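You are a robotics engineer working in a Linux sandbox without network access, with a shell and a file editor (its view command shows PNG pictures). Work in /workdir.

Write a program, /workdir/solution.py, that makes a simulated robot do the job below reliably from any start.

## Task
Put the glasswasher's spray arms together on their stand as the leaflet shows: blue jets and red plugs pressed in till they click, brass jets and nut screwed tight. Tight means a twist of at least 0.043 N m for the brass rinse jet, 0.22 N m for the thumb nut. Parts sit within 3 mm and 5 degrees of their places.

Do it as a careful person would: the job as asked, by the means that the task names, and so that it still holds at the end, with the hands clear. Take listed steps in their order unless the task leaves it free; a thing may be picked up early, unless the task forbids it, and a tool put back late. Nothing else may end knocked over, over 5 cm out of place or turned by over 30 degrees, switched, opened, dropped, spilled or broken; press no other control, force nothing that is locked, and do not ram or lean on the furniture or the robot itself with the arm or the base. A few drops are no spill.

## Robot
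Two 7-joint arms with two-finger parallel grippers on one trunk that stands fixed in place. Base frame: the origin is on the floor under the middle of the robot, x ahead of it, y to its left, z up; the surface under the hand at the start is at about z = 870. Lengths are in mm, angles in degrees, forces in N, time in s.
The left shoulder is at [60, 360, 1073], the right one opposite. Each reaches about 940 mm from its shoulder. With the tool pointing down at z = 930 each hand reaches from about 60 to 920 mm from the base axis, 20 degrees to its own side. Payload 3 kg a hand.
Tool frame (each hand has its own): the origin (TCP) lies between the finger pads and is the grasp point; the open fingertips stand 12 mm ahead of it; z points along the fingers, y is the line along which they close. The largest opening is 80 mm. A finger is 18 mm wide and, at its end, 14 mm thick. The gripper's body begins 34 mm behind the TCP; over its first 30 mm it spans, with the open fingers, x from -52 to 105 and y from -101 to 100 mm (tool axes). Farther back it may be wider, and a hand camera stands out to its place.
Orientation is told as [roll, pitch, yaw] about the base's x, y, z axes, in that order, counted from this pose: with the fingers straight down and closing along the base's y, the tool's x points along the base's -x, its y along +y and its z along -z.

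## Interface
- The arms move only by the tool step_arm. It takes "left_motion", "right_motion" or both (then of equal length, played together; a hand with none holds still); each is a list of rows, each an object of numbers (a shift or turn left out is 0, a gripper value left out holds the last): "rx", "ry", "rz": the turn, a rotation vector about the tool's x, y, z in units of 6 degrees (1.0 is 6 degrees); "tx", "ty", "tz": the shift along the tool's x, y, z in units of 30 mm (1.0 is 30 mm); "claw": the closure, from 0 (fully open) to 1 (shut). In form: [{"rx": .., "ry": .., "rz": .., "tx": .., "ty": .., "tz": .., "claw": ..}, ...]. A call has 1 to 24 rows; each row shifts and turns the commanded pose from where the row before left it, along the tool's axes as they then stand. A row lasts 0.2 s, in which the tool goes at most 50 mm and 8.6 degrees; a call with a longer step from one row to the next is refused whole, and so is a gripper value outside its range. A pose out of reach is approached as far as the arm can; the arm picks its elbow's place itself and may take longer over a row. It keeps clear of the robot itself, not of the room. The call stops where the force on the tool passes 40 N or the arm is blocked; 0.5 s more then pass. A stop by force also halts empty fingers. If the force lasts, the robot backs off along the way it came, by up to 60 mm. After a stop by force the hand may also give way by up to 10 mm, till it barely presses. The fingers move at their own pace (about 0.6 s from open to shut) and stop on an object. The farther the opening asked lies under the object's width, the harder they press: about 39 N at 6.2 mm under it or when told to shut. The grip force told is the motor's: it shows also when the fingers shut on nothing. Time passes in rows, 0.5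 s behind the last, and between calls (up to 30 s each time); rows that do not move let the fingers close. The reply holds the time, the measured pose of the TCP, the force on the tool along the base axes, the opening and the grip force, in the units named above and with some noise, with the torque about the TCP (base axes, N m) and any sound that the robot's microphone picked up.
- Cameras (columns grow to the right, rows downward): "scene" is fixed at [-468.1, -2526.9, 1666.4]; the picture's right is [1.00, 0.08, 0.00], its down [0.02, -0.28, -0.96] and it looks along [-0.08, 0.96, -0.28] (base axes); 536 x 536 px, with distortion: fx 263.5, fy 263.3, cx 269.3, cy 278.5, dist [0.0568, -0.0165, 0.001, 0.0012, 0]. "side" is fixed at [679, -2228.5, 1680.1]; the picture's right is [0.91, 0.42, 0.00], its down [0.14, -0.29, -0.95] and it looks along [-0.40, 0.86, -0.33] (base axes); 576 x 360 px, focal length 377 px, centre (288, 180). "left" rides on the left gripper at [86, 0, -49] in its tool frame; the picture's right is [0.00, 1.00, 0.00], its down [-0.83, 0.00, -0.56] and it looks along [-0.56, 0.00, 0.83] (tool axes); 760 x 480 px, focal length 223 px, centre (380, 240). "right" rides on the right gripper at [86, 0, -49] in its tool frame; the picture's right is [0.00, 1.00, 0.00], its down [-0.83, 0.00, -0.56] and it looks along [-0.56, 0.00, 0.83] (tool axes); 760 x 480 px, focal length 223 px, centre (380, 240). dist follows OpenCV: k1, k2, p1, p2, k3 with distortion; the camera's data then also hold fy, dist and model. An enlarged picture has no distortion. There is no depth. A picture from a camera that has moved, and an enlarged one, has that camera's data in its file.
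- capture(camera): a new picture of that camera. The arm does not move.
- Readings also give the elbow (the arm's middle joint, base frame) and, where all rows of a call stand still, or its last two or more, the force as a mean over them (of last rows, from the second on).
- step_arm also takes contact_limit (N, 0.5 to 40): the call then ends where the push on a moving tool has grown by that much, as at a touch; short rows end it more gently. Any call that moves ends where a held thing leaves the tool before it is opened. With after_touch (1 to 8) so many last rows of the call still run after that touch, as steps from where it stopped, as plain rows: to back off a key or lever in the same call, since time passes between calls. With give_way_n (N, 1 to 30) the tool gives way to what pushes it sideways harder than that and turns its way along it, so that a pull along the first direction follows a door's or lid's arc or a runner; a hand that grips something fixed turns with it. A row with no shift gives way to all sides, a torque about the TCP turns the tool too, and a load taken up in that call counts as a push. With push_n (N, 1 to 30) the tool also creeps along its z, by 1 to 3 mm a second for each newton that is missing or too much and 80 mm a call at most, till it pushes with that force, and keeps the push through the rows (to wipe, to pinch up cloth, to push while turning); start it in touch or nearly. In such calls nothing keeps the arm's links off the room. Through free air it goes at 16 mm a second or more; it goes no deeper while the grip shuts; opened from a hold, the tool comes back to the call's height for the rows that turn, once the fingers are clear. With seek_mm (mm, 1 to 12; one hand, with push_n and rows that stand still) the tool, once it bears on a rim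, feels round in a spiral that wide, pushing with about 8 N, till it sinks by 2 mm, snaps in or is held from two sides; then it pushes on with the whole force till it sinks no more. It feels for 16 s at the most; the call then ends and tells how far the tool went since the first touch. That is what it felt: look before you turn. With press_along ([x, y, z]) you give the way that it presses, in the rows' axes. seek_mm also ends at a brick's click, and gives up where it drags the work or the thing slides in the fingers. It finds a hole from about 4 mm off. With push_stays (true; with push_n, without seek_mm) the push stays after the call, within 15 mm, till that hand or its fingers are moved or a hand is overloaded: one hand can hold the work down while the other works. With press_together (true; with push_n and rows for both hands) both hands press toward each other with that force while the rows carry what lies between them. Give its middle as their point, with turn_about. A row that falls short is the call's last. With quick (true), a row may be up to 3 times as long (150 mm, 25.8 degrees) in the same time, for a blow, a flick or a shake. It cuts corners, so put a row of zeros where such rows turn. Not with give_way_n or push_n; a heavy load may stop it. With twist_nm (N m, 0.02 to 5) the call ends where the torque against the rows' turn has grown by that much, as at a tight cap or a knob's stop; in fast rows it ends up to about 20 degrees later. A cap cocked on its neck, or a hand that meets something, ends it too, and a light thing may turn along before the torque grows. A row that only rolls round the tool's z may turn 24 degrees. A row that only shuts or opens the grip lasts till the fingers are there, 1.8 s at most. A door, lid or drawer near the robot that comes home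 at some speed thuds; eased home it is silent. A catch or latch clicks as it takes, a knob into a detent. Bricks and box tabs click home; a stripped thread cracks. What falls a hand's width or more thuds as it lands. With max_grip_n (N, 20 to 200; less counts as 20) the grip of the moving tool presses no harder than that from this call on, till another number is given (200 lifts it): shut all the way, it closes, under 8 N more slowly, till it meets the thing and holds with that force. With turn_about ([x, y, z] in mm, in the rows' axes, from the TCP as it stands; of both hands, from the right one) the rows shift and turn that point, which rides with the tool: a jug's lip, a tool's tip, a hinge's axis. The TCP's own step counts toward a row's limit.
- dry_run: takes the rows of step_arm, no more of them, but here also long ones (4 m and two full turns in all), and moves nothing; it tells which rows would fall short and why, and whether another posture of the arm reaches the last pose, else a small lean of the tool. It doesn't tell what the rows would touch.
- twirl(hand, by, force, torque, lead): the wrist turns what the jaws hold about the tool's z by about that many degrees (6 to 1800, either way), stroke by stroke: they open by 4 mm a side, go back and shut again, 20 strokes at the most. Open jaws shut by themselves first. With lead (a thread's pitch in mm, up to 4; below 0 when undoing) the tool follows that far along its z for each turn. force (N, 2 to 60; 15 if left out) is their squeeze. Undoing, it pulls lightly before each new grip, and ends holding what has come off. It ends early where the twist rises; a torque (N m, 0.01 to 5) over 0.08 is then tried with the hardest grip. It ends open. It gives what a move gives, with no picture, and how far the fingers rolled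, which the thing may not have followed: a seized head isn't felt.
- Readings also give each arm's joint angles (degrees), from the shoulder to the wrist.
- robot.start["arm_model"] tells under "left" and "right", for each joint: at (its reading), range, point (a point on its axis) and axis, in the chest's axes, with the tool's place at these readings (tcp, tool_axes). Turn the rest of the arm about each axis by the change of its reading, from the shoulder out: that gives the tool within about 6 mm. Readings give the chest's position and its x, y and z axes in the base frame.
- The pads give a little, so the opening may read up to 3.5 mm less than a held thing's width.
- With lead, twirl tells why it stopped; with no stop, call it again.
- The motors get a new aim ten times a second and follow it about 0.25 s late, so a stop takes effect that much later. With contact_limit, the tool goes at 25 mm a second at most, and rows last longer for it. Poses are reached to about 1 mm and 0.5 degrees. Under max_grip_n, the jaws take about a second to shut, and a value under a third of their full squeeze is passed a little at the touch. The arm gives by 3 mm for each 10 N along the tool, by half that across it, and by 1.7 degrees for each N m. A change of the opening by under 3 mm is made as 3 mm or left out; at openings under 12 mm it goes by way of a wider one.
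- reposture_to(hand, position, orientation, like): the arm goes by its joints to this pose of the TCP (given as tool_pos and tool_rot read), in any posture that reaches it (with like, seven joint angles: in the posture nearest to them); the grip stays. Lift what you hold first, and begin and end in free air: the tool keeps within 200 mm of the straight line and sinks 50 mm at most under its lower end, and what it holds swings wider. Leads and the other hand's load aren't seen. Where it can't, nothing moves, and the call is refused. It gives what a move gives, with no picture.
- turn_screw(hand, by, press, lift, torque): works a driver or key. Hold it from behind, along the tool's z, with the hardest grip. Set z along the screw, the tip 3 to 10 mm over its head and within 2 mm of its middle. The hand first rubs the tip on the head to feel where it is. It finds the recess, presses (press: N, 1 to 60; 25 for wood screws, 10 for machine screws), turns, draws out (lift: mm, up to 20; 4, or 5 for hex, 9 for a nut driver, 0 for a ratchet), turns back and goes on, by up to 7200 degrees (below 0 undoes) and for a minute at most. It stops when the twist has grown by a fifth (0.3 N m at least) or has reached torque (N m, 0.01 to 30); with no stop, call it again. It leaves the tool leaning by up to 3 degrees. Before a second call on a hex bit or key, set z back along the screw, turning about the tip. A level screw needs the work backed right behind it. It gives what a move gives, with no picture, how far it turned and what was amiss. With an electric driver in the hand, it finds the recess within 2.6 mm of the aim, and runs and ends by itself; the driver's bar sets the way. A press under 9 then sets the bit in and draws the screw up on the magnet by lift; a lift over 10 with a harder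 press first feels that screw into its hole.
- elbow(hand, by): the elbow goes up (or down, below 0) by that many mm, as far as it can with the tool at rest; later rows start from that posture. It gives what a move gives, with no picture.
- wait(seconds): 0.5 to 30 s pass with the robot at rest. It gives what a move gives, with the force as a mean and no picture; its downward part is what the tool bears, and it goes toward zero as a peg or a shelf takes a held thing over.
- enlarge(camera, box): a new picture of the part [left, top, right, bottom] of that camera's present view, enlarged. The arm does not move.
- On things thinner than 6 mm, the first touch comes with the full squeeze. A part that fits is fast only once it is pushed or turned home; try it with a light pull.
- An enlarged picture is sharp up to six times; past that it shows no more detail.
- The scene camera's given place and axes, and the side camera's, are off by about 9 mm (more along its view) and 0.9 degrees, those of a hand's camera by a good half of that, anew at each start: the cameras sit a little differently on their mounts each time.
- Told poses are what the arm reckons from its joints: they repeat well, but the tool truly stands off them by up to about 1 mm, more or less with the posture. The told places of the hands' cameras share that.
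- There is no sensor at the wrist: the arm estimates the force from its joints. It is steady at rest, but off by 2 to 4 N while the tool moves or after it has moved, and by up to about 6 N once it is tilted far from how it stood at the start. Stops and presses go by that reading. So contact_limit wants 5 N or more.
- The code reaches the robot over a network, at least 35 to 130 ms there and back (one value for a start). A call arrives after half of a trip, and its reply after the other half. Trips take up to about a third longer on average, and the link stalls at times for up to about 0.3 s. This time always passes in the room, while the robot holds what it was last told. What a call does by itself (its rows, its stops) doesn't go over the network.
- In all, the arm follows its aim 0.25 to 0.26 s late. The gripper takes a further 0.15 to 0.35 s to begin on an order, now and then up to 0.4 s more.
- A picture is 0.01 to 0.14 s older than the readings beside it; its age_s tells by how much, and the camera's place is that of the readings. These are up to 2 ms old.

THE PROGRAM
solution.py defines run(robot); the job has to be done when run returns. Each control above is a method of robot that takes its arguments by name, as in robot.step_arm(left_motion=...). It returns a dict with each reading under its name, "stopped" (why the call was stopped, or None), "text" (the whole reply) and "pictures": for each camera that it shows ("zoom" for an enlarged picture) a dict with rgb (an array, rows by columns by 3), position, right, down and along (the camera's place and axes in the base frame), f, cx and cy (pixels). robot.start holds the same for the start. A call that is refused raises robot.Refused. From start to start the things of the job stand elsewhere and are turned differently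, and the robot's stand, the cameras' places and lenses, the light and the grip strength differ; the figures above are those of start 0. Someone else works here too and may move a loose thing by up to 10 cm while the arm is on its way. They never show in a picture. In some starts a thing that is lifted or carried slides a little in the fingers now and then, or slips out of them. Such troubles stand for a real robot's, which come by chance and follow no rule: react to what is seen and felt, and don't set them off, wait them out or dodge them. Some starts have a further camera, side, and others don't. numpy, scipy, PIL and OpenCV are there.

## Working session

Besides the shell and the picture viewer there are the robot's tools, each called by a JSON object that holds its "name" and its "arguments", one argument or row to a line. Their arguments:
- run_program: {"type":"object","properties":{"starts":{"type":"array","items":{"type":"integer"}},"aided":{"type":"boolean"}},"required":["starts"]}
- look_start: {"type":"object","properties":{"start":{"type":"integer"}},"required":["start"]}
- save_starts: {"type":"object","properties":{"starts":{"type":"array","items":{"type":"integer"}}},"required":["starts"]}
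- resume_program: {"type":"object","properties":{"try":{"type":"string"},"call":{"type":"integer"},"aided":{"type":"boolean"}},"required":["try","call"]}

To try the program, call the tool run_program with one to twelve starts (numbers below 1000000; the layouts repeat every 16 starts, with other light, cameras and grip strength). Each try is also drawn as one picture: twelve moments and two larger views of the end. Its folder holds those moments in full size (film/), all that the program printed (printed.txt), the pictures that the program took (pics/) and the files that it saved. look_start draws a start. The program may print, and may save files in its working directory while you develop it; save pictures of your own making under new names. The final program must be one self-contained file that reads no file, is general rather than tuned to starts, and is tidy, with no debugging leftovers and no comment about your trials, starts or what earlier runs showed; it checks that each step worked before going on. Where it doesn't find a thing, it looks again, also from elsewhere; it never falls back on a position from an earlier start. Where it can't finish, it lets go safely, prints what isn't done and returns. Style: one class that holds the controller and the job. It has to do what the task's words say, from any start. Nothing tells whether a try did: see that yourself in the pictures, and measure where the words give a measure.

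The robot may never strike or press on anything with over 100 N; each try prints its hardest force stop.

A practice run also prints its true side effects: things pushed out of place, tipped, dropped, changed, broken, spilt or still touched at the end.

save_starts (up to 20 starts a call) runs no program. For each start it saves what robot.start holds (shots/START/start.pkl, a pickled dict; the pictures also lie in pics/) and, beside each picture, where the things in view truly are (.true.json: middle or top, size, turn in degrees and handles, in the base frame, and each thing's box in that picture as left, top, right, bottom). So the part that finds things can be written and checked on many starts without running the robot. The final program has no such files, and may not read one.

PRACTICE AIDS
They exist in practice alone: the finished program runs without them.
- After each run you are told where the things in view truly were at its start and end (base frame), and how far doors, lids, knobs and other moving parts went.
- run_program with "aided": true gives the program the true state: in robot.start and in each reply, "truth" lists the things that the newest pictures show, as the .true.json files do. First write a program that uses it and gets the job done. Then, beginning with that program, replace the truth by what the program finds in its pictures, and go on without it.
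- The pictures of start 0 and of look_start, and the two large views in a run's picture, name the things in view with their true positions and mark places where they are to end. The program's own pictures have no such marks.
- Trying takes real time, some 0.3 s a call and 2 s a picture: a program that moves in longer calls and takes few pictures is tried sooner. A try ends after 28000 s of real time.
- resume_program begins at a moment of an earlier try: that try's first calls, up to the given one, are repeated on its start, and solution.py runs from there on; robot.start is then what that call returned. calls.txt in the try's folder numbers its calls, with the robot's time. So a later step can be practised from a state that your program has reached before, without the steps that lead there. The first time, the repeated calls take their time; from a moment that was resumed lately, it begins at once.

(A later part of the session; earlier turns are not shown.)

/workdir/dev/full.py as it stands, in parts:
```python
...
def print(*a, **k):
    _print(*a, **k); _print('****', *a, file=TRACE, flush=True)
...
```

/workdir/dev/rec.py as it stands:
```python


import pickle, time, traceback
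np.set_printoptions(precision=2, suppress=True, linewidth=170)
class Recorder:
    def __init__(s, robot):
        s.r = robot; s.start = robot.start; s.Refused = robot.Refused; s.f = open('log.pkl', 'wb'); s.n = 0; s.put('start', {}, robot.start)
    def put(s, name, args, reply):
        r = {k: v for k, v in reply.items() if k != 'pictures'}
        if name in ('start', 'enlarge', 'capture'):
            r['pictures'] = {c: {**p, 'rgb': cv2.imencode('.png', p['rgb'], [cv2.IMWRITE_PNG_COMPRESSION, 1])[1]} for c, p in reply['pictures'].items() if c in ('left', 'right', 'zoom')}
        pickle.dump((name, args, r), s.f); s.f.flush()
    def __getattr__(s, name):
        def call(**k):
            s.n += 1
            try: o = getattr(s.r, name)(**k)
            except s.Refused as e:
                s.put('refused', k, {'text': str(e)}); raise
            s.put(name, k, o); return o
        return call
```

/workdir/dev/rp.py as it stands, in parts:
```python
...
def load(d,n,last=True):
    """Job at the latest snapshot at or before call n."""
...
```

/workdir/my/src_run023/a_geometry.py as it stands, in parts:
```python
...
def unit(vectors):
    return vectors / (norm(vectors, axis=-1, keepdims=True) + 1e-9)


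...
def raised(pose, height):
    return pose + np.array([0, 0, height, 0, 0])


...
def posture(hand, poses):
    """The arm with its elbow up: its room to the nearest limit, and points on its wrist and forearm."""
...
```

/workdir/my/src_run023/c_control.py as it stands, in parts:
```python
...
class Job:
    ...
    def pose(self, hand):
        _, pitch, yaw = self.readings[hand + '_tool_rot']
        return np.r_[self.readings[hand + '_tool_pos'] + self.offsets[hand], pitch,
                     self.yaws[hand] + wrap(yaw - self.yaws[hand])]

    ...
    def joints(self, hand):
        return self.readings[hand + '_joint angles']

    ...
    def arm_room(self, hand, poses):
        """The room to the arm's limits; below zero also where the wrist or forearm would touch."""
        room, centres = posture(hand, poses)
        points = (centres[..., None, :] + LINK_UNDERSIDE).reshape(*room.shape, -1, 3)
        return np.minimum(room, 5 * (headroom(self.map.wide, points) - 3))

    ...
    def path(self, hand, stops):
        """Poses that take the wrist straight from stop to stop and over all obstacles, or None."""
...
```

```bash
cd /workdir && cat src/e_*.py src/f_*.py
```

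```text
    # ------------------------------------------------------------ finding the loose parts

    def on_bench(self, points):
        """Tell which points lie over the part of the bench that is free to work on."""
        return (abs(points - self.bench - [-45, -20, 40]) < [295, 460, 100]).all(-1)

    def likely_places(self, view, kind):
        """Points just over the board at which a view may show a part of this kind."""
        pixels = grid(np.arange(0, view.hsv.shape[1], 4), np.arange(0, view.hsv.shape[0], 4)).T
        points = back_project(view, pixels, self.bench[2] + max(np.mean(kind.band), 8))
        inside = self.on_bench(points)
        if not inside.any():
            return []
        pixels, points = pixels[inside], points[inside]
        scale = scale_at(view, rigid(*np.median(points, 0)))
        if kind.vivid:
            mask = colour_mask(view, kind).astype(np.float32)
            inner, outer = (cv2.GaussianBlur(mask, (0, 0), size * kind.radius * scale) for size in (0.5, 1.2))
            scores = 2 * sample(inner - outer, pixels)
        else:
            frames = view.room @ rigid(*(points - [0, 0, np.mean(kind.band)]).T)
            scores = agreement(view, crown(kind, 40, slice(1)), frames, 1.5 * scale) - 0.15
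        places = []
        while scores.max() > 0.3 and len(places) < kind.count + 4:
            places.append(points[scores.argmax()])
            scores[norm(points - places[-1], axis=1) < 1.4 * kind.radius] = 0
        return places

    def resting_places(self, view, kind, point):
        """Where a part that shows at this point may rest: on the furniture, or nearer by on a mounted arm."""
        rise = np.array([0, 0, max(np.mean(kind.band), 7 * kind.vivid)])
        places, pixel = [point + self.drop(view, point[None] - rise)], project(view, carry(view.room, point[None]))
        for arm in ARMS if kind.vivid else ():
            place = back_project(view, pixel, self.stand[2] + arm.seat + arm.lathes[1].top + rise[2])[0]
            if arm in self.done and place[2] - height(self.map.near, place) < rise[2] + 9:
                places.append(place)
        return places

    def ground(self, points):
        """The heights of what may bear these points. The mounted arms count only for what is up there."""
        return height(self.map.tops if points[..., 2].mean() > self.bench[2] + 55 else self.map.ground, points)

    def drop(self, view, points):
        """The shortest shift along the line of sight that rests the points on what is under them."""
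        steps = around(45, 0.25)
        shifts = steps[:, None] * unit(points.mean(0) - inv(view.room)[:3, 3])
        gaps = (points[:, 2] + shifts[:, 2:] - self.ground(points + shifts[:, None])).min(1)
        lands = (gaps[:-1] >= 0) & (gaps[1:] < 0)
        return shifts[np.argmin(abs(steps[:-1]) + 100 * (gaps[:-1] > 1) + 1000 * ~lands)] * lands.any()

    def plausibility(self, part):
        """How likely a part is to rest like this where it is."""
        ground = self.ground(middle(part) + (part.kind.radius + 4) * grid(*[(-1, 0, 1)] * 2, [0]).T)
        if askew(part):
            return 0.85 if np.ptp(ground) > 3 else 0.65
        if part.kind.stem and tilt(part.frame) < 45:
            return 1.2 if ground[4] > self.bench[2] + 5 else 0.6
        return 0.8 if tilt(part.frame) > 135 else 1

    def locate(self, view, kind, point, others, reach, *hunches):
        """The stance and place in which a part of this kind, with its middle near the point, fits a view best."""
        def refined(guess):
            lean = 15 if askew(guess) else 0.05
            nudges = grid(around(2.5, 0.5), around(2.5, 0.5), [0], around(lean, 7), around(lean, 7), [0])
            part = refit(view, view.room, guess, others, (3, 3, 4, lean, lean, 15), nudges, 0.5)
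            return changed(part, score=likeness(view, part, others) * self.plausibility(part))

        guesses = [guess for stances in kind.stances for guess in first_guesses(view, kind, stances, point, reach)]
        best = surest(map(refined, [*guesses, *hunches]))
        if 60 < tilt(best.frame) < 120:
            end_for_end = rigid(*centre_of(best), rz=180) @ rigid(*-centre_of(best)) @ best.frame
            best = surest([best, refined(changed(best, frame=end_for_end))])
        return self.settle(view, best)

    def settle(self, view, part):
        """Shift a part along the line of sight till it hangs in a holder by its head, or else rests on something."""
        for shape in (head_of(part.kind), part.kind)[int(tilt(part.frame) > 5):]:
            points = carry(part.frame, thin(shape.surface, 1500))
            if not askew(part) and points[:, 2].min() < self.bench[2] + 55:
                points = np.array([[*middle(part)[:2], points[:, 2].min()]])
            frame = rigid(*self.drop(view, points)) @ part.frame
            if abs(frame[2, 3] - self.bench[2] - HOLDER_TOP) < 1.5:
                break
        return changed(part, model=shape, frame=frame)

    def spot_parts(self, view):
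        """All that looks like a loose part in a view."""
        others = self.scenery(view, *self.loose()) + [body(self.leaflet.model, view.room @ self.leaflet.frame)]
        found = []
        for kind in LEAFLET_ORDER:
            for point in self.likely_places(view, kind) if self.to_find(kind) else []:
                part = surest(self.locate(view, kind, place, others, 0.65 * kind.radius if kind.vivid else 3)
                              for place in self.resting_places(view, kind, point)
                              if in_sight(view, carry(view.room, place[None]), others)[0])
                if part and self.on_bench(middle(part)):
                    doubts = sum(norm(middle(part) - place) < 10 for place in self.phantoms)
                    found.append(changed(part, score=part.score * 0.7 ** doubts))
        return found

    def loose(self, kind=None):
        return [part for part in self.parts if not part.fitted and (kind is None or part.kind is kind)]

    def mounted(self, kind):
        return next(part for part in self.parts if part.fitted and part.kind is kind)

    def to_find(self, kind):
        """How many parts of this kind should lie loose on the bench."""
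        return kind.count - self.done.count(kind) - sum(bool(part) and part.kind is kind
                                                        for part in (self.held, self.pending))

    def replace(self, old, *new):
        self.parts = [part for part in self.parts if part is not old] + list(new)
        self.chart()

    def keep_best(self, found):
        """Of the finds, keep the best ones that there are parts for and that do not overlap."""
        def clash(a, b):
            return any(norm((middle(b) + b.frame[:3, 0] * solid.at[0] - middle(a)) * [1, 1, 0.5])
                       < 0.75 * (a.kind.radius + solid.radius) for solid in b.model.lathes)

        self.parts = [part for part in self.parts if part.fitted]
        for part in sorted(found, key=lambda part: -part.score / part.kind.least - (part.kind in ARMS)):
            if (part.score > part.kind.least and len(self.loose(part.kind)) < self.to_find(part.kind)
                    and not any(clash(part, other) or clash(other, part) for other in self.parts)):
                self.parts.append(part)
        self.chart()

    def scan(self, hand):
        """Take stock of the bench under a hand. What was known of it ranks under what it shows now."""
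        under = rigid(*self.camera(hand)[:2, 3], self.bench[2] + 8, rz=self.pose(hand)[4])
        found = []
        for centre in carry(under, grid((30, 240), (-120, 120), [0]).T):
            view = self.photograph(hand, (centre, (125, 125, 0)))
            others = self.scenery(view, *self.loose())
            for part in self.loose():
                if in_sight(view, carry(view.room, middle(part)[None]), others)[0]:
                    part.score = min(part.score, 1.2 * part.kind.least)
            found += self.spot_parts(view)
        self.keep_best(self.loose() + found)

    def survey(self, kinds, hands=tuple(SIDES)):
        """Scan the bench, from one viewpoint after another, till all parts of these kinds are found."""
        for x, y, yaw in VIEWPOINTS:
            for hand in hands:
                goal = np.r_[self.bench + [x, y * SIDES[hand], 262], 0, yaw * SIDES[hand]]
                if self.arm_room(hand, goal) > 0:
                    self.travel(hand, goal)
                    self.scan(hand)
                if all(len(self.loose(kind)) == self.to_find(kind) for kind in kinds):
                    return
        self.phantoms.clear()

    # ------------------------------------------------------------ planning grips and where to let go

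    def grips(self, part, hands):
        """The ways to take hold of a part. The square ones hold it by its round face."""
        axis, solid = part.frame[:3, 2], part.kind.lathes[0]
        ahead = heading(axis if abs(axis[2]) < 0.995 else part.frame[:3, 0])
        yaw, pitch, along, gap = grid(ahead + np.arange(0, 360, 10), span(-25, 55, 5), around(10.5, 1.5), (5, 2.2))
        skew = np.arcsin(np.minimum(abs(rigid(rz=yaw)[:, :3, 1] @ axis), 1))
        square = skew < np.radians(11)
        keep = np.isin(along, (-3, 0, 3)) | square & (abs(axis[2]) < 0.8)
        yaw, pitch, along, gap, skew, square = (values[keep] for values in (yaw, pitch, along, gap, skew, square))
        r, z = abs(solid.profile - [0, (solid.top + solid.bottom) / 2]).T
        opening = 2 * (np.outer(np.cos(skew), r) + np.outer(np.sin(skew), z)).max(1) + 2 * gap
        width = np.where(skew > np.pi / 4, solid.top - solid.bottom, 2 * solid.radius)
        poses = np.c_[centre_of(part) + along[:, None] * rigid(rz=yaw)[:, :3, 0], pitch, yaw]

        self.chart(part)
        poses[:, 2] += np.maximum(self.shortfall(poses, width, opening), -10)
        lifts = np.array([0, 1, 2.5, 5, 8, 12])
        hold = np.array([purchase(part, raised(poses, lift)) for lift in lifts])
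        margin = headroom(self.map.near, carry(tool_frame(poses), spread_jaws(FINGERS, opening))) + lifts[:, None]
        costs = np.where(hold > 0.38, 12 * (1 - hold) ** 2, np.inf) + 0.5 * np.clip(2.5 - margin, 0, 4)
        poses[:, 2] += lifts[costs.argmin(0)]
        cost = (costs.min(0) + np.interp(np.degrees(skew), (0, 10, 45, 90), (0, 3.5, 9, 2.5)) + 1.5 * (gap < 5)
                + 0.1 * abs(along) + np.where(self.in_view(poses, middle(part), HOVER), 0, np.inf))
        index, found = np.flatnonzero(cost < np.inf), []
        for hand in hands if len(index) else ():
            found += [Record(part=part, hand=hand, pose=pose, width=width[i], opening=opening[i], square=square[i],
                             cost=cost[i] + drawback)
                      for i, pose, drawback in zip(index, *self.rate(hand, poses[index], HOVER)) if drawback < np.inf]
        return found

    def seat(self, kind, socket):
        """The frame of a part that is home, on the spindle or in the socket that far along its arm."""
        return (self.mounted(kind.arm).frame if socket else rigid(*self.stand)) @ rigid(socket, 0, kind.seat)

    def free_sockets(self, kind):
        """The sockets that may be filled next, or else 0 for the spindle.

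        The wide arm is filled from the hub outward. The narrow one would tip unless it is kept in balance.
        """
        if kind.arm not in self.done:
            return [0]
        filled, sides = self.mounted(kind.arm).filled, (1, -1)
        if kind.arm is NARROW_ARM:
            inner, outer = kind.radii
            rows = [np.multiply((inner, -outer, outer, -inner), side) for side in (np.sign(filled[:1]) if filled else sides)]
        else:
            rows = [np.multiply(kind.radii, side) for side in sides]
        return [socket for row in rows for socket in row[~np.isin(row, filled)][:1]]

    def lowered(self, held, points, pitch, yaws):
        """The poses that put a held part's origin on the points, raised where the hand needs it, and by how much."""
        poses = np.c_[np.broadcast_to(points, (len(yaws), 3)), np.full(len(yaws), pitch), yaws]
        poses[:, :3] -= rotate(tool_frame(poses), position(held)[None])[:, 0]
        lack = np.maximum(self.shortfall(poses, held.width, held.width + RELEASE), 0)
        poses[:, 2] += lack
        return poses, lack

    def placing(self, held, leeway=0):
        """The best way to set a held part upright on its seat, or None."""
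        kind, pitch, slack, found = held.kind, upright_pitch(held), held.kind.slack + leeway, []
        stance = tool_frame([0, 0, 0, pitch, 0])
        overhang = carry(stance, position(held)[None])[0, 2] - carry(stance, FINGERS[:, :3])[:, 2].min()
        if abs(pitch) > 60 or not held.square or overhang > kind.proud + slack:
            return None
        turns = np.arange(0, 360, 10)
        yaws = turns + WORK_HEADING - heading((stance @ held.frame)[:3, 0])
        for socket in self.free_sockets(kind):
            poses, lack = self.lowered(held, self.seat(kind, socket)[:3, 3] + [0, 0, kind.proud - 1], pitch, yaws)
            poses, cost = self.rate(held.hand, poses, HOVER)
            cost += np.where(lack < slack + 1, 3 * lack / (slack + 1), np.inf) + 0.25 * max(-40 - pitch, 0)
            if kind.arm:
                cost += 0.02 * abs(socket) + 0.3 * np.maximum(12 - self.hand_room(poses, held.width), 0)
            elif kind in ARMS:
                cost += 0.4 * abs(wrap(turns, 180))
            found.append(Record(pose=poses[cost.argmin()], lack=lack[cost.argmin()], socket=socket, cost=cost.min()))
        return cheapest(found)

    def staging(self, held):
        """The best way to put a held part down on the free table, ready for a better grip, or None."""
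        upright, by_ends = upright_pitch(held), abs(held.frame[1, 2]) > 0.7
        lying = int(by_ends or held.kind.stem > 0 or not -28 < upright < 58)
        level = 0 if by_ends else wrap(upright + 72, 180) + 18 if lying else upright
        pitch = np.clip(level, -20, 55) if lying else level
        table, surface = self.bench[2] + TABLE_TOP, thin(held.kind.surface, 200)
        stance, settled = (tool_frame([0, 0, 0, angle, 0]) @ held.frame for angle in (pitch, level))
        x, y, yaws = grid((-165, -220, -275), around(280, 70), np.arange(0, 360, 15))
        points = np.c_[self.bench[0] + x, self.bench[1] + y, np.full(len(x), table - rotate(stance, surface)[:, 2].min())]
        needed = np.vstack([rotate(stance, surface), circles([(25, 0), (50, 0)], 20)[:, :3]])
        free = height(self.map.wide, points[:, None] + rotate(rigid(rz=yaws), needed)).max(1) < table + 1
        poses, lack = self.lowered(held, points, pitch, yaws)
        poses, cost = self.rate(held.hand, poses, HOVER)
        cost += np.where(free & (lack < 12), np.maximum(lack - 3, 0), np.inf) + 0.2 * abs(pitch - level) - 0.01 * x
        regrips = np.c_[points[:, :2], np.full((len(x), 2), (table + 16, 45 * lying)),
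                        yaws + heading(settled[:3, 2 * lying])]
        takers = {side_of(self.seat(held.kind, socket)[1, 3] - self.stand[1] * bool(socket))
                  for socket in self.free_sockets(held.kind)}
        cost += np.min([self.rate(hand, regrips, HOVER)[1] for hand in takers], 0)
        cost += 10 * (self.hand_room(regrips, held.width) < 0)
        best = cost.argmin()
        frame = rigid(rz=yaws[best]) @ settled
        frame[:3, 3] = *points[best, :2], table - rotate(frame, surface)[:, 2].min()
        return cheapest([Record(pose=poses[best], frame=frame, cost=cost[best])])

    def choose_grip(self, parts, onwards, hands=tuple(SIDES), near=None):
        """The best grip on one of the parts, counting in what is to follow it: a placing or a staging."""
        grips = [grip for part in parts for grip in self.grips(part, hands)]
        if near is not None:
            grips = [changed(grip, cost=grip.cost + 0.15 * norm((grip.pose - near)[3:])) for grip in grips]
        self.chart()
        best = None
        for onward in onwards:
            known = {}
            for grip in sorted(grips, key=lambda grip: grip.cost):
                cost = grip.cost + (DETOUR * (1 + grip.part.stagings) if onward == self.staging else 0)
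                if best and cost + 3 > best.cost or onward == self.placing and not grip.square:
                    continue
                held = gripped(grip)
                key = grip.hand, *np.rint(np.r_[position(held) / 1.5, 8 * held.frame[:3, 2 * (held.kind not in ARMS)]])
                if key not in known:
                    known[key] = onward(held)
                if known[key]:
                    best = cheapest([best, changed(grip, cost=cost + known[key].cost, onwards=onwards)])
        return best

    def station(self, part):
        """The best hand, and its pose with the fingers straight down, for work on a part in its place."""
        poses = np.array([[*position(part) + [0, 0, PAD_TIP + part.kind.band[1]], 0, yaw] for yaw in range(0, 360, 10)])
        lack = np.maximum(-self.hand_room(raised(poses, -10), 2 * part.kind.radius), 0)
        plans = []
        for hand in SIDES:
            wound, cost = self.rate(hand, poses, HOVER)
            cost += 0.5 * lack + 8 * ~self.in_view(wound, middle(part), HOVER) + 3 * (hand != part.hand)
            plans.append(Record(hand=hand, pose=wound[cost.argmin()], cost=cost.min()))
        return cheapest(plans)

    def swing(self, kind, turn):
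        """The best hand and arc for turning a mounted arm, with the fingers astride its bar, or None."""
        if kind not in self.done:
            return None
        arm, plans, parts = self.mounted(kind), [], self.parts
        self.replace(arm)
        level, width = kind.seat + kind.blocks[0, 1, 2] + 2.5, 2 * kind.blocks[0, 1, 1]
        for angle in {turn, turn - 180 * np.sign(turn) * (abs(turn) > 60)}:
            turns = np.linspace(0, angle, int(abs(angle) / 4) + 2)
            for end, flip in grid((0, 180), (0, 180)).T:
                ways = rigid(rz=heading(arm.frame[:3, 0]) + end + turns)[:, :3, 0]
                poses = np.c_[self.stand + [0, 0, level] + kind.lever * ways, 0 * turns, heading(ways) + flip]
                for hand in SIDES if self.shortfall(poses, width, width + 10).max() < 0 else ():
                    wound, cost = self.rate(hand, poses, 0)
                    plans.append(Record(arm=arm, hand=hand, arc=wound, width=width, cost=cost.max() + 0.02 * abs(angle)
                                        + np.where(np.ptp(wound[:, 4]) > 180, np.inf, 0)))
        self.parts = parts
        self.chart()
        return cheapest(plans)

    def hindrance(self, part, turn):
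        """What the best grip on a loose part will cost when its time comes, with the arms about at this heading."""
        earlier, parts = LEAFLET_ORDER[:LEAFLET_ORDER.index(part.kind)], self.parts
        self.parts = [other for other in parts if other.kind not in earlier] + [
            Record(model=kind, frame=rigid(*self.stand + [0, 0, kind.seat + 14], rz=turn + drift), fitted=True)
            for kind in ARMS if kind in earlier for drift in (-4, 4)]
        cost = min((grip.cost for grip in self.grips(part, SIDES)), default=np.inf)
        self.parts = parts
        self.chart()
        return cost

    def in_the_way(self):
        """The small parts that are hard to grip with the arms on the stand, at their heading for the work."""
        return [part for part in self.loose() if part.kind not in (RING, *ARMS)
                and middle(part)[0] > self.stand[0] - 120 and self.hindrance(part, WORK_HEADING) > 10]
```

```bash
cd /workdir && cat src/g_*.py src/h_*.py
```

```text
    # ------------------------------------------------------------ looking closely

    def look_at_loose(self, hand, part):
        """Find a loose part anew from close by."""
        kind = part.kind
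        view = self.photograph(hand, (middle(part), np.full(3, 60 if kind in ARMS else kind.radius + 8)))
        others = self.scenery(view, part)
        if kind in ARMS:
            trials = grid(around(8, 1), around(8, 1), [0], [0], [0], around(3, 1))
            found = refit(view, view.room, part, others, (3, 3, 0.5, 0.05, 0.05, 3), trials, 1)
        else:
            found = changed(self.locate(view, kind, middle(part), others, 9, part), stagings=part.stagings)
        if found.score < 0.8 * kind.least:
            self.phantoms.append(middle(part))
            self.replace(part)
            raise RuntimeError(f'the {kind.name} is not where it was')
        self.replace(part, found)
        return found

    def look_at_held(self):
        """Measure how the part sits between the fingers, more widely if it has slid. Tells whether it shows."""
        held = self.held
        for margin in (6, 13, 6):
            centre = carry(self.tool(held.hand), middle(held)[None])[0]
            view = self.photograph(held.hand, (centre, np.full(3, held.kind.radius + margin)))
            trials = grid(around(margin, 0.7), [0], around(margin, 0.7), [0], around(2 * margin + 8, 5), [0])
            found = track(view, view.tool, held, self.scenery(view, held), (3, 0.3, 3, 2, 6, 2), trials, 0.6)
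            slide = norm(middle(found) - middle(held))
            if found.score > 0.3:
                held.frame = found.frame
                if slide < 3.5 and found.score > 0.45 * held.kind.vivid:
                    break
        return found.score > 0.3

    def look_at_spindle(self, view):
        """The frame of the stand as a view shows it."""
        trials = grid(around(3, 0.5), around(3, 0.5), [0], [0], [0], [0])
        found = refit(view, view.room, body(STAND, rigid(*self.stand)), self.scenery(view, STAND, self.pending),
                      (2, 2, 0.3, 0.2, 0.2, 0.01), trials, 0.7)
        if found.score < 0.2:
            raise RuntimeError('the stand is not where it was')
        return found.frame

    def look_at_arm(self, view, arm, reach):
        """Measure how an arm has spun, by up to reach, and rocked on the spindle."""
        frame = rigid(*self.stand + [0, 0, arm.kind.seat], rz=heading(arm.frame[:3, 0]))
        spin, rock = grid(around(reach, 0.5), around(4, 1))
        turns = Rotation.from_matrix((rigid(rz=spin) @ frame @ rigid(ry=rock) @ inv(frame))[:, :3, :3])
        trials = np.r_[np.zeros((3, len(spin))), turns.as_rotvec(degrees=True).T]
        found = track(view, view.room, changed(arm, frame=frame), self.scenery(view, arm),
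                      (0.7, 0.7, 0.5, 2, 2, reach), trials, 1)
        if found.score < 0.3:
            raise RuntimeError(f'the {arm.kind.name} is not as it was')
        arm.frame = found.frame

    def look_at_seat(self, hand, kind, socket):
        """Take a picture of a seat. Gives the view and the seat's frame as it shows there."""
        if socket:
            view = self.photograph(hand, (self.seat(kind, socket)[:3, 3], (40, 40, 15)))
            self.look_at_arm(view, self.mounted(kind.arm), 8)
            return view, self.seat(kind, socket)
        view = self.photograph(hand, (self.stand + [0, 0, 15], (50, 50, 0)), (self.stand + [0, 0, 120], (25, 25, 20)))
        return view, self.look_at_spindle(view) @ rigid(z=kind.seat)

    def measure_gap(self):
        """Find the part that was put in its place. Gives how far it stands over its seat."""
        part, kind = self.pending, self.pending.kind
        view, seat = self.look_at_seat(part.hand, kind, part.socket)
        guess = changed(part, frame=seat @ rigid(rz=heading(part.frame[:3, 0]) * (kind in ARMS)))
        trials = grid([0], [0], span(-1, kind.proud + kind.slack + 6, 0.3), [0], [0], around(8 * (kind in ARMS), 1))
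        found = refit(view, view.room, guess, self.scenery(view, part), (0.3, 0.3, 9, 3, 3, 5), trials, 0.5)
        if found.score < (0.45 if kind.vivid else 0.22):
            raise RuntimeError(f'the {kind.name} does not show in its place')
        part.frame = found.frame
        return (inv(seat) @ found.frame)[2, 3]

    def inspect(self):
        """Look down on the stand, and measure anew where it is and how its arms stand."""
        hand = side_of(self.stand[1])
        self.travel(hand, np.r_[self.stand + [-30, 70 * SIDES[hand], 250], 0, 0])
        view = self.photograph(hand, (self.stand + [0, 0, 70], (150, 150, 50)))
        trials = grid(around(40, 1.5), around(40, 1.5), [0], [0], [0], [0])
        found = track(view, view.room, body(STAND, rigid(*self.stand)), self.scenery(view, STAND),
                      (5, 5, 0.05, 0.01, 0.01, 0.01), trials, 2)
        if found.score > 0.3 and norm(position(found) - self.stand) > 2.5:
            self.stand = position(found)
        for kind in ARMS[::-1]:
            if kind in self.done:
                self.look_at_arm(view, self.mounted(kind), 90)
        self.chart()

    # ------------------------------------------------------------ handling the parts

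    def rise(self, hand, distance):
        """Go straight up. After a push the first try falls short by what the arm gave."""
        goal = raised(self.pose(hand), distance)
        for _ in range(2):
            if self.pose(hand)[2] < goal[2] - 3:
                stopped = self.glide(hand, goal, step=20)['stopped']
                if stopped:
                    raise RuntimeError(f'the {hand} hand was stopped: {stopped}')

    def lower(self, hand, goal, feel, push=8):
        """Come straight down to a pose, feeling the last of the way. Gives how far short the hand stopped."""
        self.move(hand, raised(goal, max(self.pose(hand)[2] - goal[2], feel)), raised(goal, feel))
        self.glide(hand, goal, step=np.clip(feel / 8, 1.5, 4), contact_limit=push)
        return self.pose(hand)[2] - goal[2]

    def back_off(self, hand, trouble):
        """Rise from the work and report the trouble."""
        self.rise(hand, HOVER)
        raise RuntimeError(trouble)

    def pick(self, grip):
        """Look at a part from over the grip, settle the grip on what shows, and lift the part."""
        hand, name = grip.hand, grip.part.kind.name
        self.set_jaws(hand, grip.opening)
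        for _ in range(3):
            first = grip.pose
            self.travel(hand, raised(first, HOVER))
            grip = self.choose_grip([self.look_at_loose(hand, grip.part)], grip.onwards, [hand], first)
            if grip is None:
                raise RuntimeError(f'the {name} lies otherwise than it seemed')
            if norm(grip.pose - first) < 12:
                break
        else:
            self.travel(hand, raised(grip.pose, HOVER))
        if abs(self.opening(hand) - grip.opening) > 1:
            self.set_jaws(hand, grip.opening + 7)
            self.set_jaws(hand, grip.opening)
        if self.lower(hand, grip.pose, 20) > 3:
            self.back_off(hand, f'the fingers met something beside the {name}')
        self.set_jaws(hand, 0)
        width = self.opening(hand) + PAD_GIVE
        if width < 0.65 * grip.width:
            self.set_jaws(hand, grip.opening)
            self.back_off(hand, f'the fingers missed the {name}')
        self.held = gripped(changed(grip, pose=self.pose(hand), width=width,
                                    square=grip.square and abs(width - grip.width) < 2))
        self.replace(grip.part)
        self.rise(hand, 25)

    def let_go(self, part):
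        """Open the fingers round the held part, which is then known as given, and rise from it."""
        hand, width = self.held.hand, self.held.width
        self.set_jaws(hand, width + RELEASE)
        self.held = None
        self.replace(None, part)
        self.rise(hand, HOVER)

    def put_down(self):
        """Lay the held part on the free table."""
        self.look_at_held()
        held, plan = self.held, self.staging(self.held)
        if plan is None:
            raise RuntimeError(f'there is no place to put the {held.kind.name} down')
        held.socket = None
        self.travel(held.hand, raised(plan.pose, 25))
        self.lower(held.hand, plan.pose, 14)
        self.let_go(changed(held, frame=plan.frame, stagings=held.stagings + 1))

    def put_in(self, plan):
        """Line the held part up with its seat by sight, lower it there and let it go."""
        held, hand, kind = self.held, self.held.hand, self.held.kind
        held.socket, held.misses = plan.socket, held.misses + 1
        entry = (kind.stem if kind.arm else STAND.top - kind.seat) - (kind.proud - 1)
        hover = raised(plan.pose, entry - plan.lack + 16)
        eye = (tool_frame(hover) @ CAMERA_MOUNT)[2, 3] - self.seat(kind, plan.socket)[2, 3]
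        self.travel(hand, raised(hover, max(EYE_HEIGHT - eye, 0)))
        aim = self.look_at_seat(hand, kind, plan.socket)[1][:3, 3] + [0, 0, kind.proud - 1]
        self.chart()
        if eye < EYE_HEIGHT - 10:
            self.move(hand, hover)
        if not self.look_at_held():
            raise RuntimeError(f'the {kind.name} does not sit well between the fingers')
        (goal,), (lack,) = self.lowered(held, aim, upright_pitch(held), plan.pose[4:])
        if lack > kind.slack + 2.6 or norm(goal - plan.pose) > 15:
            raise RuntimeError(f'the {kind.name} has shifted between the fingers')
        if self.lower(hand, raised(goal, -min(lack, 1)), entry - lack + 5, 9) > 3.5:
            self.back_off(hand, f'the {kind.name} did not go in')
        self.pending = self.as_placed(held, 0)
        self.let_go(self.pending)

    def as_placed(self, held, misses):
        """The record of a held part once it has been let go over its seat."""
        turn = heading((self.tool(held.hand) @ held.frame)[:3, 0])
        frame = rigid(*self.seat(held.kind, held.socket)[:3, 3] + [0, 0, held.kind.proud], rz=turn)
        return changed(held, model=head_of(held.kind), frame=frame, fitted=True, fast=False, filled=[],
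                       misses=misses)

    def press(self, hand, pose):
        """Push on a jet or plug with the shut fingers, harder and harder, till it clicks. Tells whether it did."""
        self.set_jaws(hand, 0)
        for push in (22, 28, 34):
            self.move(hand, raised(pose, 10), raised(pose, 3))
            reply = self.glide(hand, raised(pose, -26), step=2, contact_limit=push)
            self.rise(hand, pose[2] + 10 - self.pose(hand)[2])
            if 'snap' in str(reply.get('heard')):
                return True
        return False

    def screw(self, hand, pose, kind):
        """Turn a jet or the nut till the twist rises, and try that again. Tells whether it is tight."""
        if self.lower(hand, pose, 12) > 3:
            self.back_off(hand, f'the fingers met something beside the {kind.name}')
        tight = 0
        for _ in range(8):
            before = self.joints(hand)[6]
            reply = self.command('twirl', hand=hand, by=1800, **kind.twist)
            self.yaws[hand] += SIDES[hand] * (self.joints(hand)[6] - before)
            tight = tight + 1 if 'twist' in str(reply['stopped']) else 0
            if tight == 2 or reply['stopped'] and not tight:
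                break
        return tight == 2

    def secure(self):
        """Press or screw home the part that was put in its place, if it takes that, and see that it is home."""
        part, kind = self.pending, self.pending.kind
        if kind.proud or part.misses:
            plan = self.station(part)
            if plan is None:
                raise RuntimeError(f'the {kind.name} is out of reach')
            part.hand = plan.hand
            self.set_jaws(part.hand, 2 * kind.radius + 9)
            self.travel(part.hand, raised(plan.pose, 25))
        hand, gap = part.hand, self.measure_gap()
        if kind.proud and not part.fast:
            level = kind.band[0] + 0.6 if kind.twist else kind.lathes[0].top
            pose = np.r_[position(part) + [0, 0, level + PAD_TIP], plan.pose[3:]]
            part.fast = self.screw(hand, pose, kind) if kind.twist else self.press(hand, pose)
            self.move(hand, raised(np.r_[pose[:3], self.pose(hand)[3:]], 25))
            self.travel(hand, raised(pose, 25))
            gap = self.measure_gap()
        if gap > (2 if part.fast or not kind.proud else 0.5) or kind.twist and not part.fast:
            part.fast = False
            raise RuntimeError(f'the {kind.name} is not home')
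        self.tick_off()

    def tick_off(self):
        """Count the part that was put in its place as home."""
        part, self.pending = self.pending, None
        self.done.append(part.kind)
        if part.socket:
            arm = self.mounted(part.kind.arm)
            arm.model, arm.filled = with_insert(arm.model, part.kind, part.socket), [*arm.filled, part.socket]
            self.replace(part)

    def turn_arm(self, plan):
        """Turn a mounted arm on the spindle, with the fingers astride its bar."""
        arm, hand = plan.arm, plan.hand
        self.set_jaws(hand, plan.width + 10)
        self.travel(hand, raised(plan.arc[0], 30))
        if self.lower(hand, plan.arc[0], 24) > 3:
            self.back_off(hand, f'the fingers met the {arm.kind.name}')
        self.set_jaws(hand, plan.width + 1)
        self.move(hand, *plan.arc[1:], contact_limit=12)
        self.set_jaws(hand, plan.width + 10)
        arm.frame = rigid(*position(arm), rz=heading(arm.frame[:3, 0]) + plan.arc[-1, 4] - plan.arc[0, 4])
        self.chart()
        self.rise(hand, HOVER)

    def turn_to(self, kind, goal):
        """The shortest turn that brings an arm to a heading; none if it is not on the stand yet."""
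        return wrap(goal - heading(self.mounted(kind).frame[:3, 0]), 180) if kind in self.done else 0

    def arrange(self, wide, narrow, tolerance):
        """Turn the mounted arms to these headings. The wide one can be reached only while they cross."""
        for _ in range(12):
            self.inspect()
            turn = self.turn_to(WIDE_ARM, wide)
            if abs(turn) > tolerance:
                step = np.clip(turn, -50, 50)
                plan = self.swing(WIDE_ARM, step) or self.swing(
                    NARROW_ARM, self.turn_to(NARROW_ARM, wide - turn + step / 2 + 90))
            elif abs(self.turn_to(NARROW_ARM, narrow)) > tolerance:
                plan = self.swing(NARROW_ARM, self.turn_to(NARROW_ARM, narrow))
            else:
                return
            if plan is None:
                raise RuntimeError('the arms cannot be turned')
            self.turn_arm(plan)
        raise RuntimeError('the arms do not stay as they are turned')

    # ------------------------------------------------------------ the course of the work

    def next_kind(self):
        return next((kind for kind in LEAFLET_ORDER if self.done.count(kind) < kind.count), None)

    def advance(self):
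        """Take the next step that the state of the work calls for."""
        kind = self.next_kind()
        if self.map is None:
            self.find_stand()
            self.chart()
        elif not self.calibrated:
            self.calibrate()
            self.calibrated = True
            self.survey(LEAFLET_ORDER, tuple(SIDES))
        elif self.pending:
            self.secure()
        elif self.held:
            plan = (self.held.kind is kind and self.held.misses < 3 and not self.turned_away(kind)
                    and self.placing(self.held, 1.2))
            if plan:
                self.put_in(plan)
            else:
                self.put_down()
        elif kind:
            self.fetch(kind)
        else:
            self.arrange(WORK_HEADING, WORK_HEADING - 90, 2)
            self.finished = True

    def turned_away(self, kind):
        return kind.arm is not None and abs(self.turn_to(kind.arm, WORK_HEADING)) > 15

    def fetch(self, kind):
        """Pick up a part of this kind. What the arms are about to cover is laid aside first."""
        if kind is WIDE_ARM or self.turned_away(kind):
            grip = self.choose_grip(self.in_the_way(), [self.staging])
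            if grip:
                return self.pick(grip)
            if kind.arm:
                self.arrange(WORK_HEADING, WORK_HEADING, 6)
        grip = self.choose_grip(self.loose(kind), [self.placing, self.staging])
        if grip:
            return self.pick(grip)
        if WIDE_ARM in self.done:
            self.uncover(kind)
        raise RuntimeError(f'no {kind.name} was to be ' + ('reached' if self.loose(kind) else 'seen'))

    def uncover(self, kind):
        """Turn the arms away from a part that has come to lie under them, or from where it may lie hidden."""
        turns = [turn for turn in WORK_HEADING + np.array([45, -45, 90, 25, -25, 0])
                 if abs(self.turn_to(WIDE_ARM, turn)) > 12]
        turn = min(turns, key=lambda turn: min((self.hindrance(part, turn) for part in self.loose(kind)), default=0)
                   + 0.03 * abs(turn - WORK_HEADING))
        self.arrange(turn, turn, 6)

    def recover(self):
        """After a setback, see what is still in the jaws or in its place, and look for what is not."""
        hands = sorted(SIDES, key=lambda hand: -norm(self.pose(hand) - self.rest_pose(hand)))
        self.dead_ends.append(self.pose(hands[0]))
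        if self.pending:
            self.pending.misses += 1
            if self.pending.misses > 2 and self.pending.fast:
                self.tick_off()
            elif self.pending.misses > 2:
                self.replace(self.pending)
                self.pending = None
        if self.held and self.opening(self.held.hand) < self.held.width - 6:
            lost, self.held = self.held, None
            if lost.socket is not None and norm(self.pose(lost.hand)[:2] - self.seat(lost.kind, lost.socket)[:2, 3]) < 40:
                self.pending = self.as_placed(lost, 2)
                self.replace(None, self.pending)
        if self.calibrated and not self.held:
            self.inspect()
            missing = [kind for kind in LEAFLET_ORDER if len(self.loose(kind)) < self.to_find(kind)]
            if missing:
                self.survey(missing, hands)

    def work(self):
        """Go on step by step till all is done, or till the setbacks at one part become too many."""
        setbacks, troubled = {}, False
        while not self.finished and setbacks.get(len(self.done), 0) < PATIENCE:
            try:
                if troubled and self.map:
                    troubled = False
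                    self.recover()
                self.advance()
            except RuntimeError as trouble:
                print(f'Setback: {trouble}.')
                setbacks[len(self.done)], troubled = setbacks.get(len(self.done), 0) + 1, True

    def withdraw(self):
        """Put down what is still held and take both hands away."""
        steps = [self.put_down] * bool(self.held) + [partial(self.rest, hand) for hand in SIDES]
        for step in steps if self.map else ():
            try:
                step()
            except RuntimeError as trouble:
                print(f'While withdrawing: {trouble}.')

    def run(self):
        self.work()
        self.withdraw()
        left = [f'{kind.count - self.done.count(kind)} x {kind.name}' for kind in LEAFLET_ORDER
                if self.done.count(kind) < kind.count]
        print('The spray arms are assembled.' if self.finished else
              'Not done: ' + ', '.join([*left, 'setting the arms crosswise']) + '.')


def run(robot):
    Job(robot).run()
```

```bash
cd /workdir && cat dev/rp.py; cat dev/mk2.sh; cat dev/tr.sh; cut -c1-220 runs/023_start16/trace.txt | tail -60
```

```text
exec(open('/workdir/dev/lib.py').read())
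class _U(pickle.Unpickler):
    def persistent_load(s, name): return next(k for k in LEAFLET_ORDER if k.name == name)
def snaps(d):
    out=[]
    with open(d+'/snaps.pkl','rb') as f:
        while True:
            try: out.append(_U(f).load())
            except EOFError: return out
def rundir(r):
    return r if '/' in r else glob.glob('/workdir/runs/'+r)[0]
def old_state(j,rp):
    k=Job(rp); rows={'left':[], 'right':[]}
    for nm,a,r in rp.log[1:]:
        if nm=='refused': continue
        k.readings.update({x:v for x,v in r.items() if x!='pictures'})
        if nm=='enlarge': T=k.tool(a['camera']); rows[a['camera']].append((T, np.array(r['pictures']['zoom']['position'])-(T@CAMERA_MOUNT)[:3,3]))
    for h in rows:
        x=np.linalg.lstsq(np.vstack([np.c_[np.eye(3),T[:3,:3]] for T,e in rows[h]]),np.concatenate([e for T,e in rows[h]]),rcond=None)[0]
        j.offsets[h]=x[:3]; j.mounts[h]=rigid(*x[3:])@CAMERA_MOUNT@j.mounts[h]
def load(d,n,last=True):
    """Job at the latest snapshot at or before call n."""
    d=rundir(d); rp=Replay(d); j=Job(rp)
    c=[s for s in snaps(d) if s[0]<=n]
    m=c[-1][0]; st=c[-1][1] if last else [s for s in c if s[0]==m][0][1]
    vars(j).update(st); rp.n=m
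    if 'offsets' not in st: old_state(j,rp)
    for nm,a,r in rp.log[1:m+1]:
        if nm!='refused': j.readings.update({k:v for k,v in r.items() if k!='pictures'})
    if j.stand is not None: j.chart()
    return j
def at(j,n):
    """Readings as they were after call n."""
    for nm,a,r in j.robot.log[1:n+1]:
        if nm!='refused': j.readings.update({k:v for k,v in r.items() if k!='pictures'})
    j.robot.n=n
def view_at(j,n):
    at(j,n); nm,a,r=j.robot.log[n]; assert nm=='enlarge',nm
    return j.view(a['camera'],decode(r)['pictures']['zoom'])
def draw(view,axes,part,others,im=None,col=(0,255,255),r=10):
    seen=sighting(view,part.model,lambda v: axes@part.frame,others); return overlay(seen,0,im,col,r)
SHOTS=[]
_refit0=refit
def spy():
    global refit
    def refit(view,axes,part,others,*a,**k):
        o=_refit0(view,axes,part,others,*a,**k)
        im=draw(view,axes,part,others,None,(0,0,255),8); im=draw(view,axes,o,others,im)
        im=np.ascontiguousarray(im[::-1,::-1]); cv2.putText(im,f'{o.score:.2f}',(5,25),0,0.8,(255,255,255),2); SHOTS.append(im[::-1,::-1])
        return o
def rel(j,p): return np.r_[np.array(p[:3])-j.stand,p[3:]].round(1).tolist()
def D(j,p): return f'{p.kind.name} {rel(j,middle(p))} t{tilt(p.frame):.0f} h{heading(p.frame[:3, 2 * (p.kind not in ARMS)]):.0f} s{getattr(p,"score",0):.2f}'
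def step(j):
    try: j.advance()
    except RuntimeError as e: print('setback',e)
    except EndOfLog as e: print('eol',e)
cd /workdir; cat src/[a-z]_*.py dev/rec.py dev/$1.py > solution.py; python -m py_compile solution.py && wc -l solution.py
# usage: tr.sh run [before] [after]   context round setbacks
grep -B${2:-7} -A${3:-1} '\*\*\*\* Setback' /workdir/runs/$1/trace.txt | cut -c1-160
[38 64s] SURVEY [705.4  24.5 877.7] missing []
[38 64s] PICK white ring [4.8, -125.3, 13.5] t1 h122 s0.86 right [4.8, -125.3, 16.2, -5.0, 36.5] o46 c4
[42 109s]   seen white ring [4.2, -125.4, 13.4] t1 h123 s0.72
[44 114s]   lower 0.6 [-0.1, 0.3] [-1.1, 3.1, -0.9] 
[46 116s]   got [1.5, -127.0, 42.3, -4.7, 37.7] w35.8 True
[46 116s] IN 0 [-1.5, -1.8, 96.5, -4.8, 49.9] lack49.5
[49 119s]   seat [-0.3, -0.1, 40.0] t0.1 h-0.0 s0.65
[50 119s]   held [-1.7, -0.0, 8.2] p-4.8 y0.0 -> [-2.2, 0.0, 8.3] p-4.9 y-0.2 s0.62
[52 123s]   lower -0.7 [-0.5, -0.4] [-0.2, 0.5, -1.6] 
[55 126s]   seat [-0.2, 0.2, 40.0] t0.1 h-0.0 s0.61
[55 126s]   gap 0.03 t0.8 s0.81
[55 126s] in the way ['brass jet [224.7, -218.1, -0.4] t90 h-33 s0.81', 'brass jet [157.6, -11.1, 7.7] t91 h-145 s0.74']
[55 126s] PICK brass jet [157.6, -11.1, 7.7] t91 h-145 s0.74 right [155.7, -11.8, 16.7, 40.0, 205.1] o27 c28
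[60 148s]   seen brass jet [153.4, -6.1, 7.7] t90 h-144 s0.78
[62 154s]   lower 0.5 [0.5, -0.8] [0.9, 2.0, -0.2] 
[64 156s]   got [151.0, -7.9, 40.6, 35.1, 206.1] w14.8 True
[64 156s] DOWN
[65 156s]   held [1.9, -0.0, 11.8] p-54.8 y0.0 -> [2.3, 0.1, 12.9] p-53.3 y-1.6 s0.56
[70 169s]   lower 0.4 [0.8, 0.4] [0.3, 0.8, -1.5] 
[72 172s] in the way ['brass jet [224.7, -218.1, -0.4] t90 h-33 s0.81']
[72 172s] PICK brass jet [224.7, -218.1, -0.4] t90 h-33 s0.81 right [220.8, -217.3, 8.6, 35.0, 176.5] o29 c31
**** Setback: no free path for the right hand.
[78 194s]   inspect [0. 0. 0.] [] s0.67
[78 194s] in the way ['brass jet [224.7, -218.1, -0.4] t90 h-33 s0.81']
[78 194s] PICK brass jet [224.7, -218.1, -0.4] t90 h-33 s0.81 right [220.8, -217.3, 8.6, 35.0, 176.5] o29 c46
**** Setback: no free path for the right hand.
[84 215s]   inspect [0. 0. 0.] [] s0.64
[84 215s] in the way ['brass jet [224.7, -218.1, -0.4] t90 h-33 s0.81']
[84 215s] PICK brass jet [224.7, -218.1, -0.4] t90 h-33 s0.81 right [220.8, -217.3, 8.6, 35.0, 176.5] o29 c61
**** Setback: no free path for the right hand.
[90 236s]   inspect [0. 0. 0.] [] s0.66
[90 236s] in the way ['brass jet [224.7, -218.1, -0.4] t90 h-33 s0.81']
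[90 236s] PICK brass jet [224.7, -218.1, -0.4] t90 h-33 s0.81 right [220.8, -217.3, 8.6, 35.0, 176.5] o29 c76
**** Setback: no free path for the right hand.
[96 256s]   inspect [0. 0. 0.] [] s0.66
[96 256s] in the way ['brass jet [224.7, -218.1, -0.4] t90 h-33 s0.81']
[96 256s] PICK brass jet [224.7, -218.1, -0.4] t90 h-33 s0.81 right [220.8, -217.3, 8.6, 35.0, 176.5] o29 c91
**** Setback: no free path for the right hand.
[102 277s]   inspect [0. 0. 0.] [] s0.64
[102 277s] in the way ['brass jet [224.7, -218.1, -0.4] t90 h-33 s0.81']
[102 277s] PICK brass jet [224.7, -218.1, -0.4] t90 h-33 s0.81 right [220.8, -217.3, 8.6, 35.0, 176.5] o29 c106
**** Setback: no free path for the right hand.
[108 298s]   inspect [0. 0. 0.] [] s0.66
[108 298s] in the way ['brass jet [224.7, -218.1, -0.4] t90 h-33 s0.81']
[108 298s] PICK brass jet [224.7, -218.1, -0.4] t90 h-33 s0.81 right [220.8, -217.3, 8.6, 35.0, 176.5] o29 c121
**** Setback: no free path for the right hand.
[114 319s]   inspect [0. 0. 0.] [] s0.65
[114 319s] in the way ['brass jet [224.7, -218.1, -0.4] t90 h-33 s0.81']
[114 319s] PICK brass jet [224.7, -218.1, -0.4] t90 h-33 s0.81 right [220.8, -217.3, 8.6, 35.0, 176.5] o29 c136
**** Setback: no free path for the right hand.
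[120 339s]   inspect [0. 0. 0.] [] s0.66
[120 339s] in the way ['brass jet [224.7, -218.1, -0.4] t90 h-33 s0.81']
[120 339s] PICK brass jet [224.7, -218.1, -0.4] t90 h-33 s0.81 right [220.8, -217.3, 8.6, 35.0, 176.5] o29 c151
**** Setback: no free path for the right hand.
[126 360s]   inspect [0. 0. 0.] [] s0.66
[126 360s] in the way ['brass jet [224.7, -218.1, -0.4] t90 h-33 s0.81']
[126 360s] PICK brass jet [224.7, -218.1, -0.4] t90 h-33 s0.81 right [220.8, -217.3, 8.6, 35.0, 176.5] o29 c166
**** Setback: no free path for the right hand.
**** Not done: 1 x wide arm, 6 x blue jet, 2 x red plug, 1 x green sleeve, 1 x narrow arm, 4 x brass jet, 1 x washer, 1 x thumb nut, setting the arms crosswise.
**** time 376.7 real 729 calls 129
```

```bash
cd /workdir && export OMP_NUM_THREADS=1 && cat > dev/u20.py <<'EOF'
exec(open('/workdir/dev/rp.py').read())
j=load('023_start16',72)
print('stand',j.stand)
for n in range(72,80):
    nm,a,r=j.robot.log[n]
    print(n,nm, (r.get('text','')[:900] if nm=='dry_run' else '') if isinstance(r,dict) else r)
goal=np.r_[j.stand+[220.8,-217.3,8.6+45],35,176.5]
print(j.pose('right'), j.joints('right'))
print(j.arm_room('right',goal), posture('right',goal)[0], posture('right',raised(goal,-45))[0])
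def drawn_in(pose):
    inward = unit([60, 360 * -1] - pose[:2])
    return pose + np.r_[90 * inward, 0, 0, 0]
start=j.pose('right')
upright = (drawn_in(start) + drawn_in(goal)) / 2 * [1, 1, 1, 0, 1]
for detour in ([], [upright], [drawn_in(start)], [drawn_in(goal)], [drawn_in(start), drawn_in(goal)],[drawn_in(start), upright, drawn_in(goal)]):
    p=j.path('right',[start,*detour,goal]); print(p is not None)
EOF
python dev/u20.py; ls runs/023_start16 runs/023_start16/film
```

```text
stand [705.38  24.46 877.65]
72 step_arm 
73 step_arm 
74 dry_run every row is in reach
75 step_arm 
76 dry_run every row is in reach
77 step_arm 
78 enlarge 
79 step_arm 
[547.46  17.79 931.27  36.9  -45.1 ] [34.2, 27.7, -6.4, 102.5, 41.5, 68.6, 51.1]
12.63584167704164 12.63584167704164 9.786965726095673
False
False
False
False
False
False
runs/023_start16:
calls.txt
film
film.png
log.pkl
pics
printed.txt
snaps.pkl
solution.py
trace.txt

runs/023_start16/film:
00_0s.png
01_22s.png
02_39s.png
03_61s.png
04_93s.png
05_114s.png
06_152s.png
07_172s.png
08_228s.png
09_290s.png
10_331s.png
11_377s.png
```

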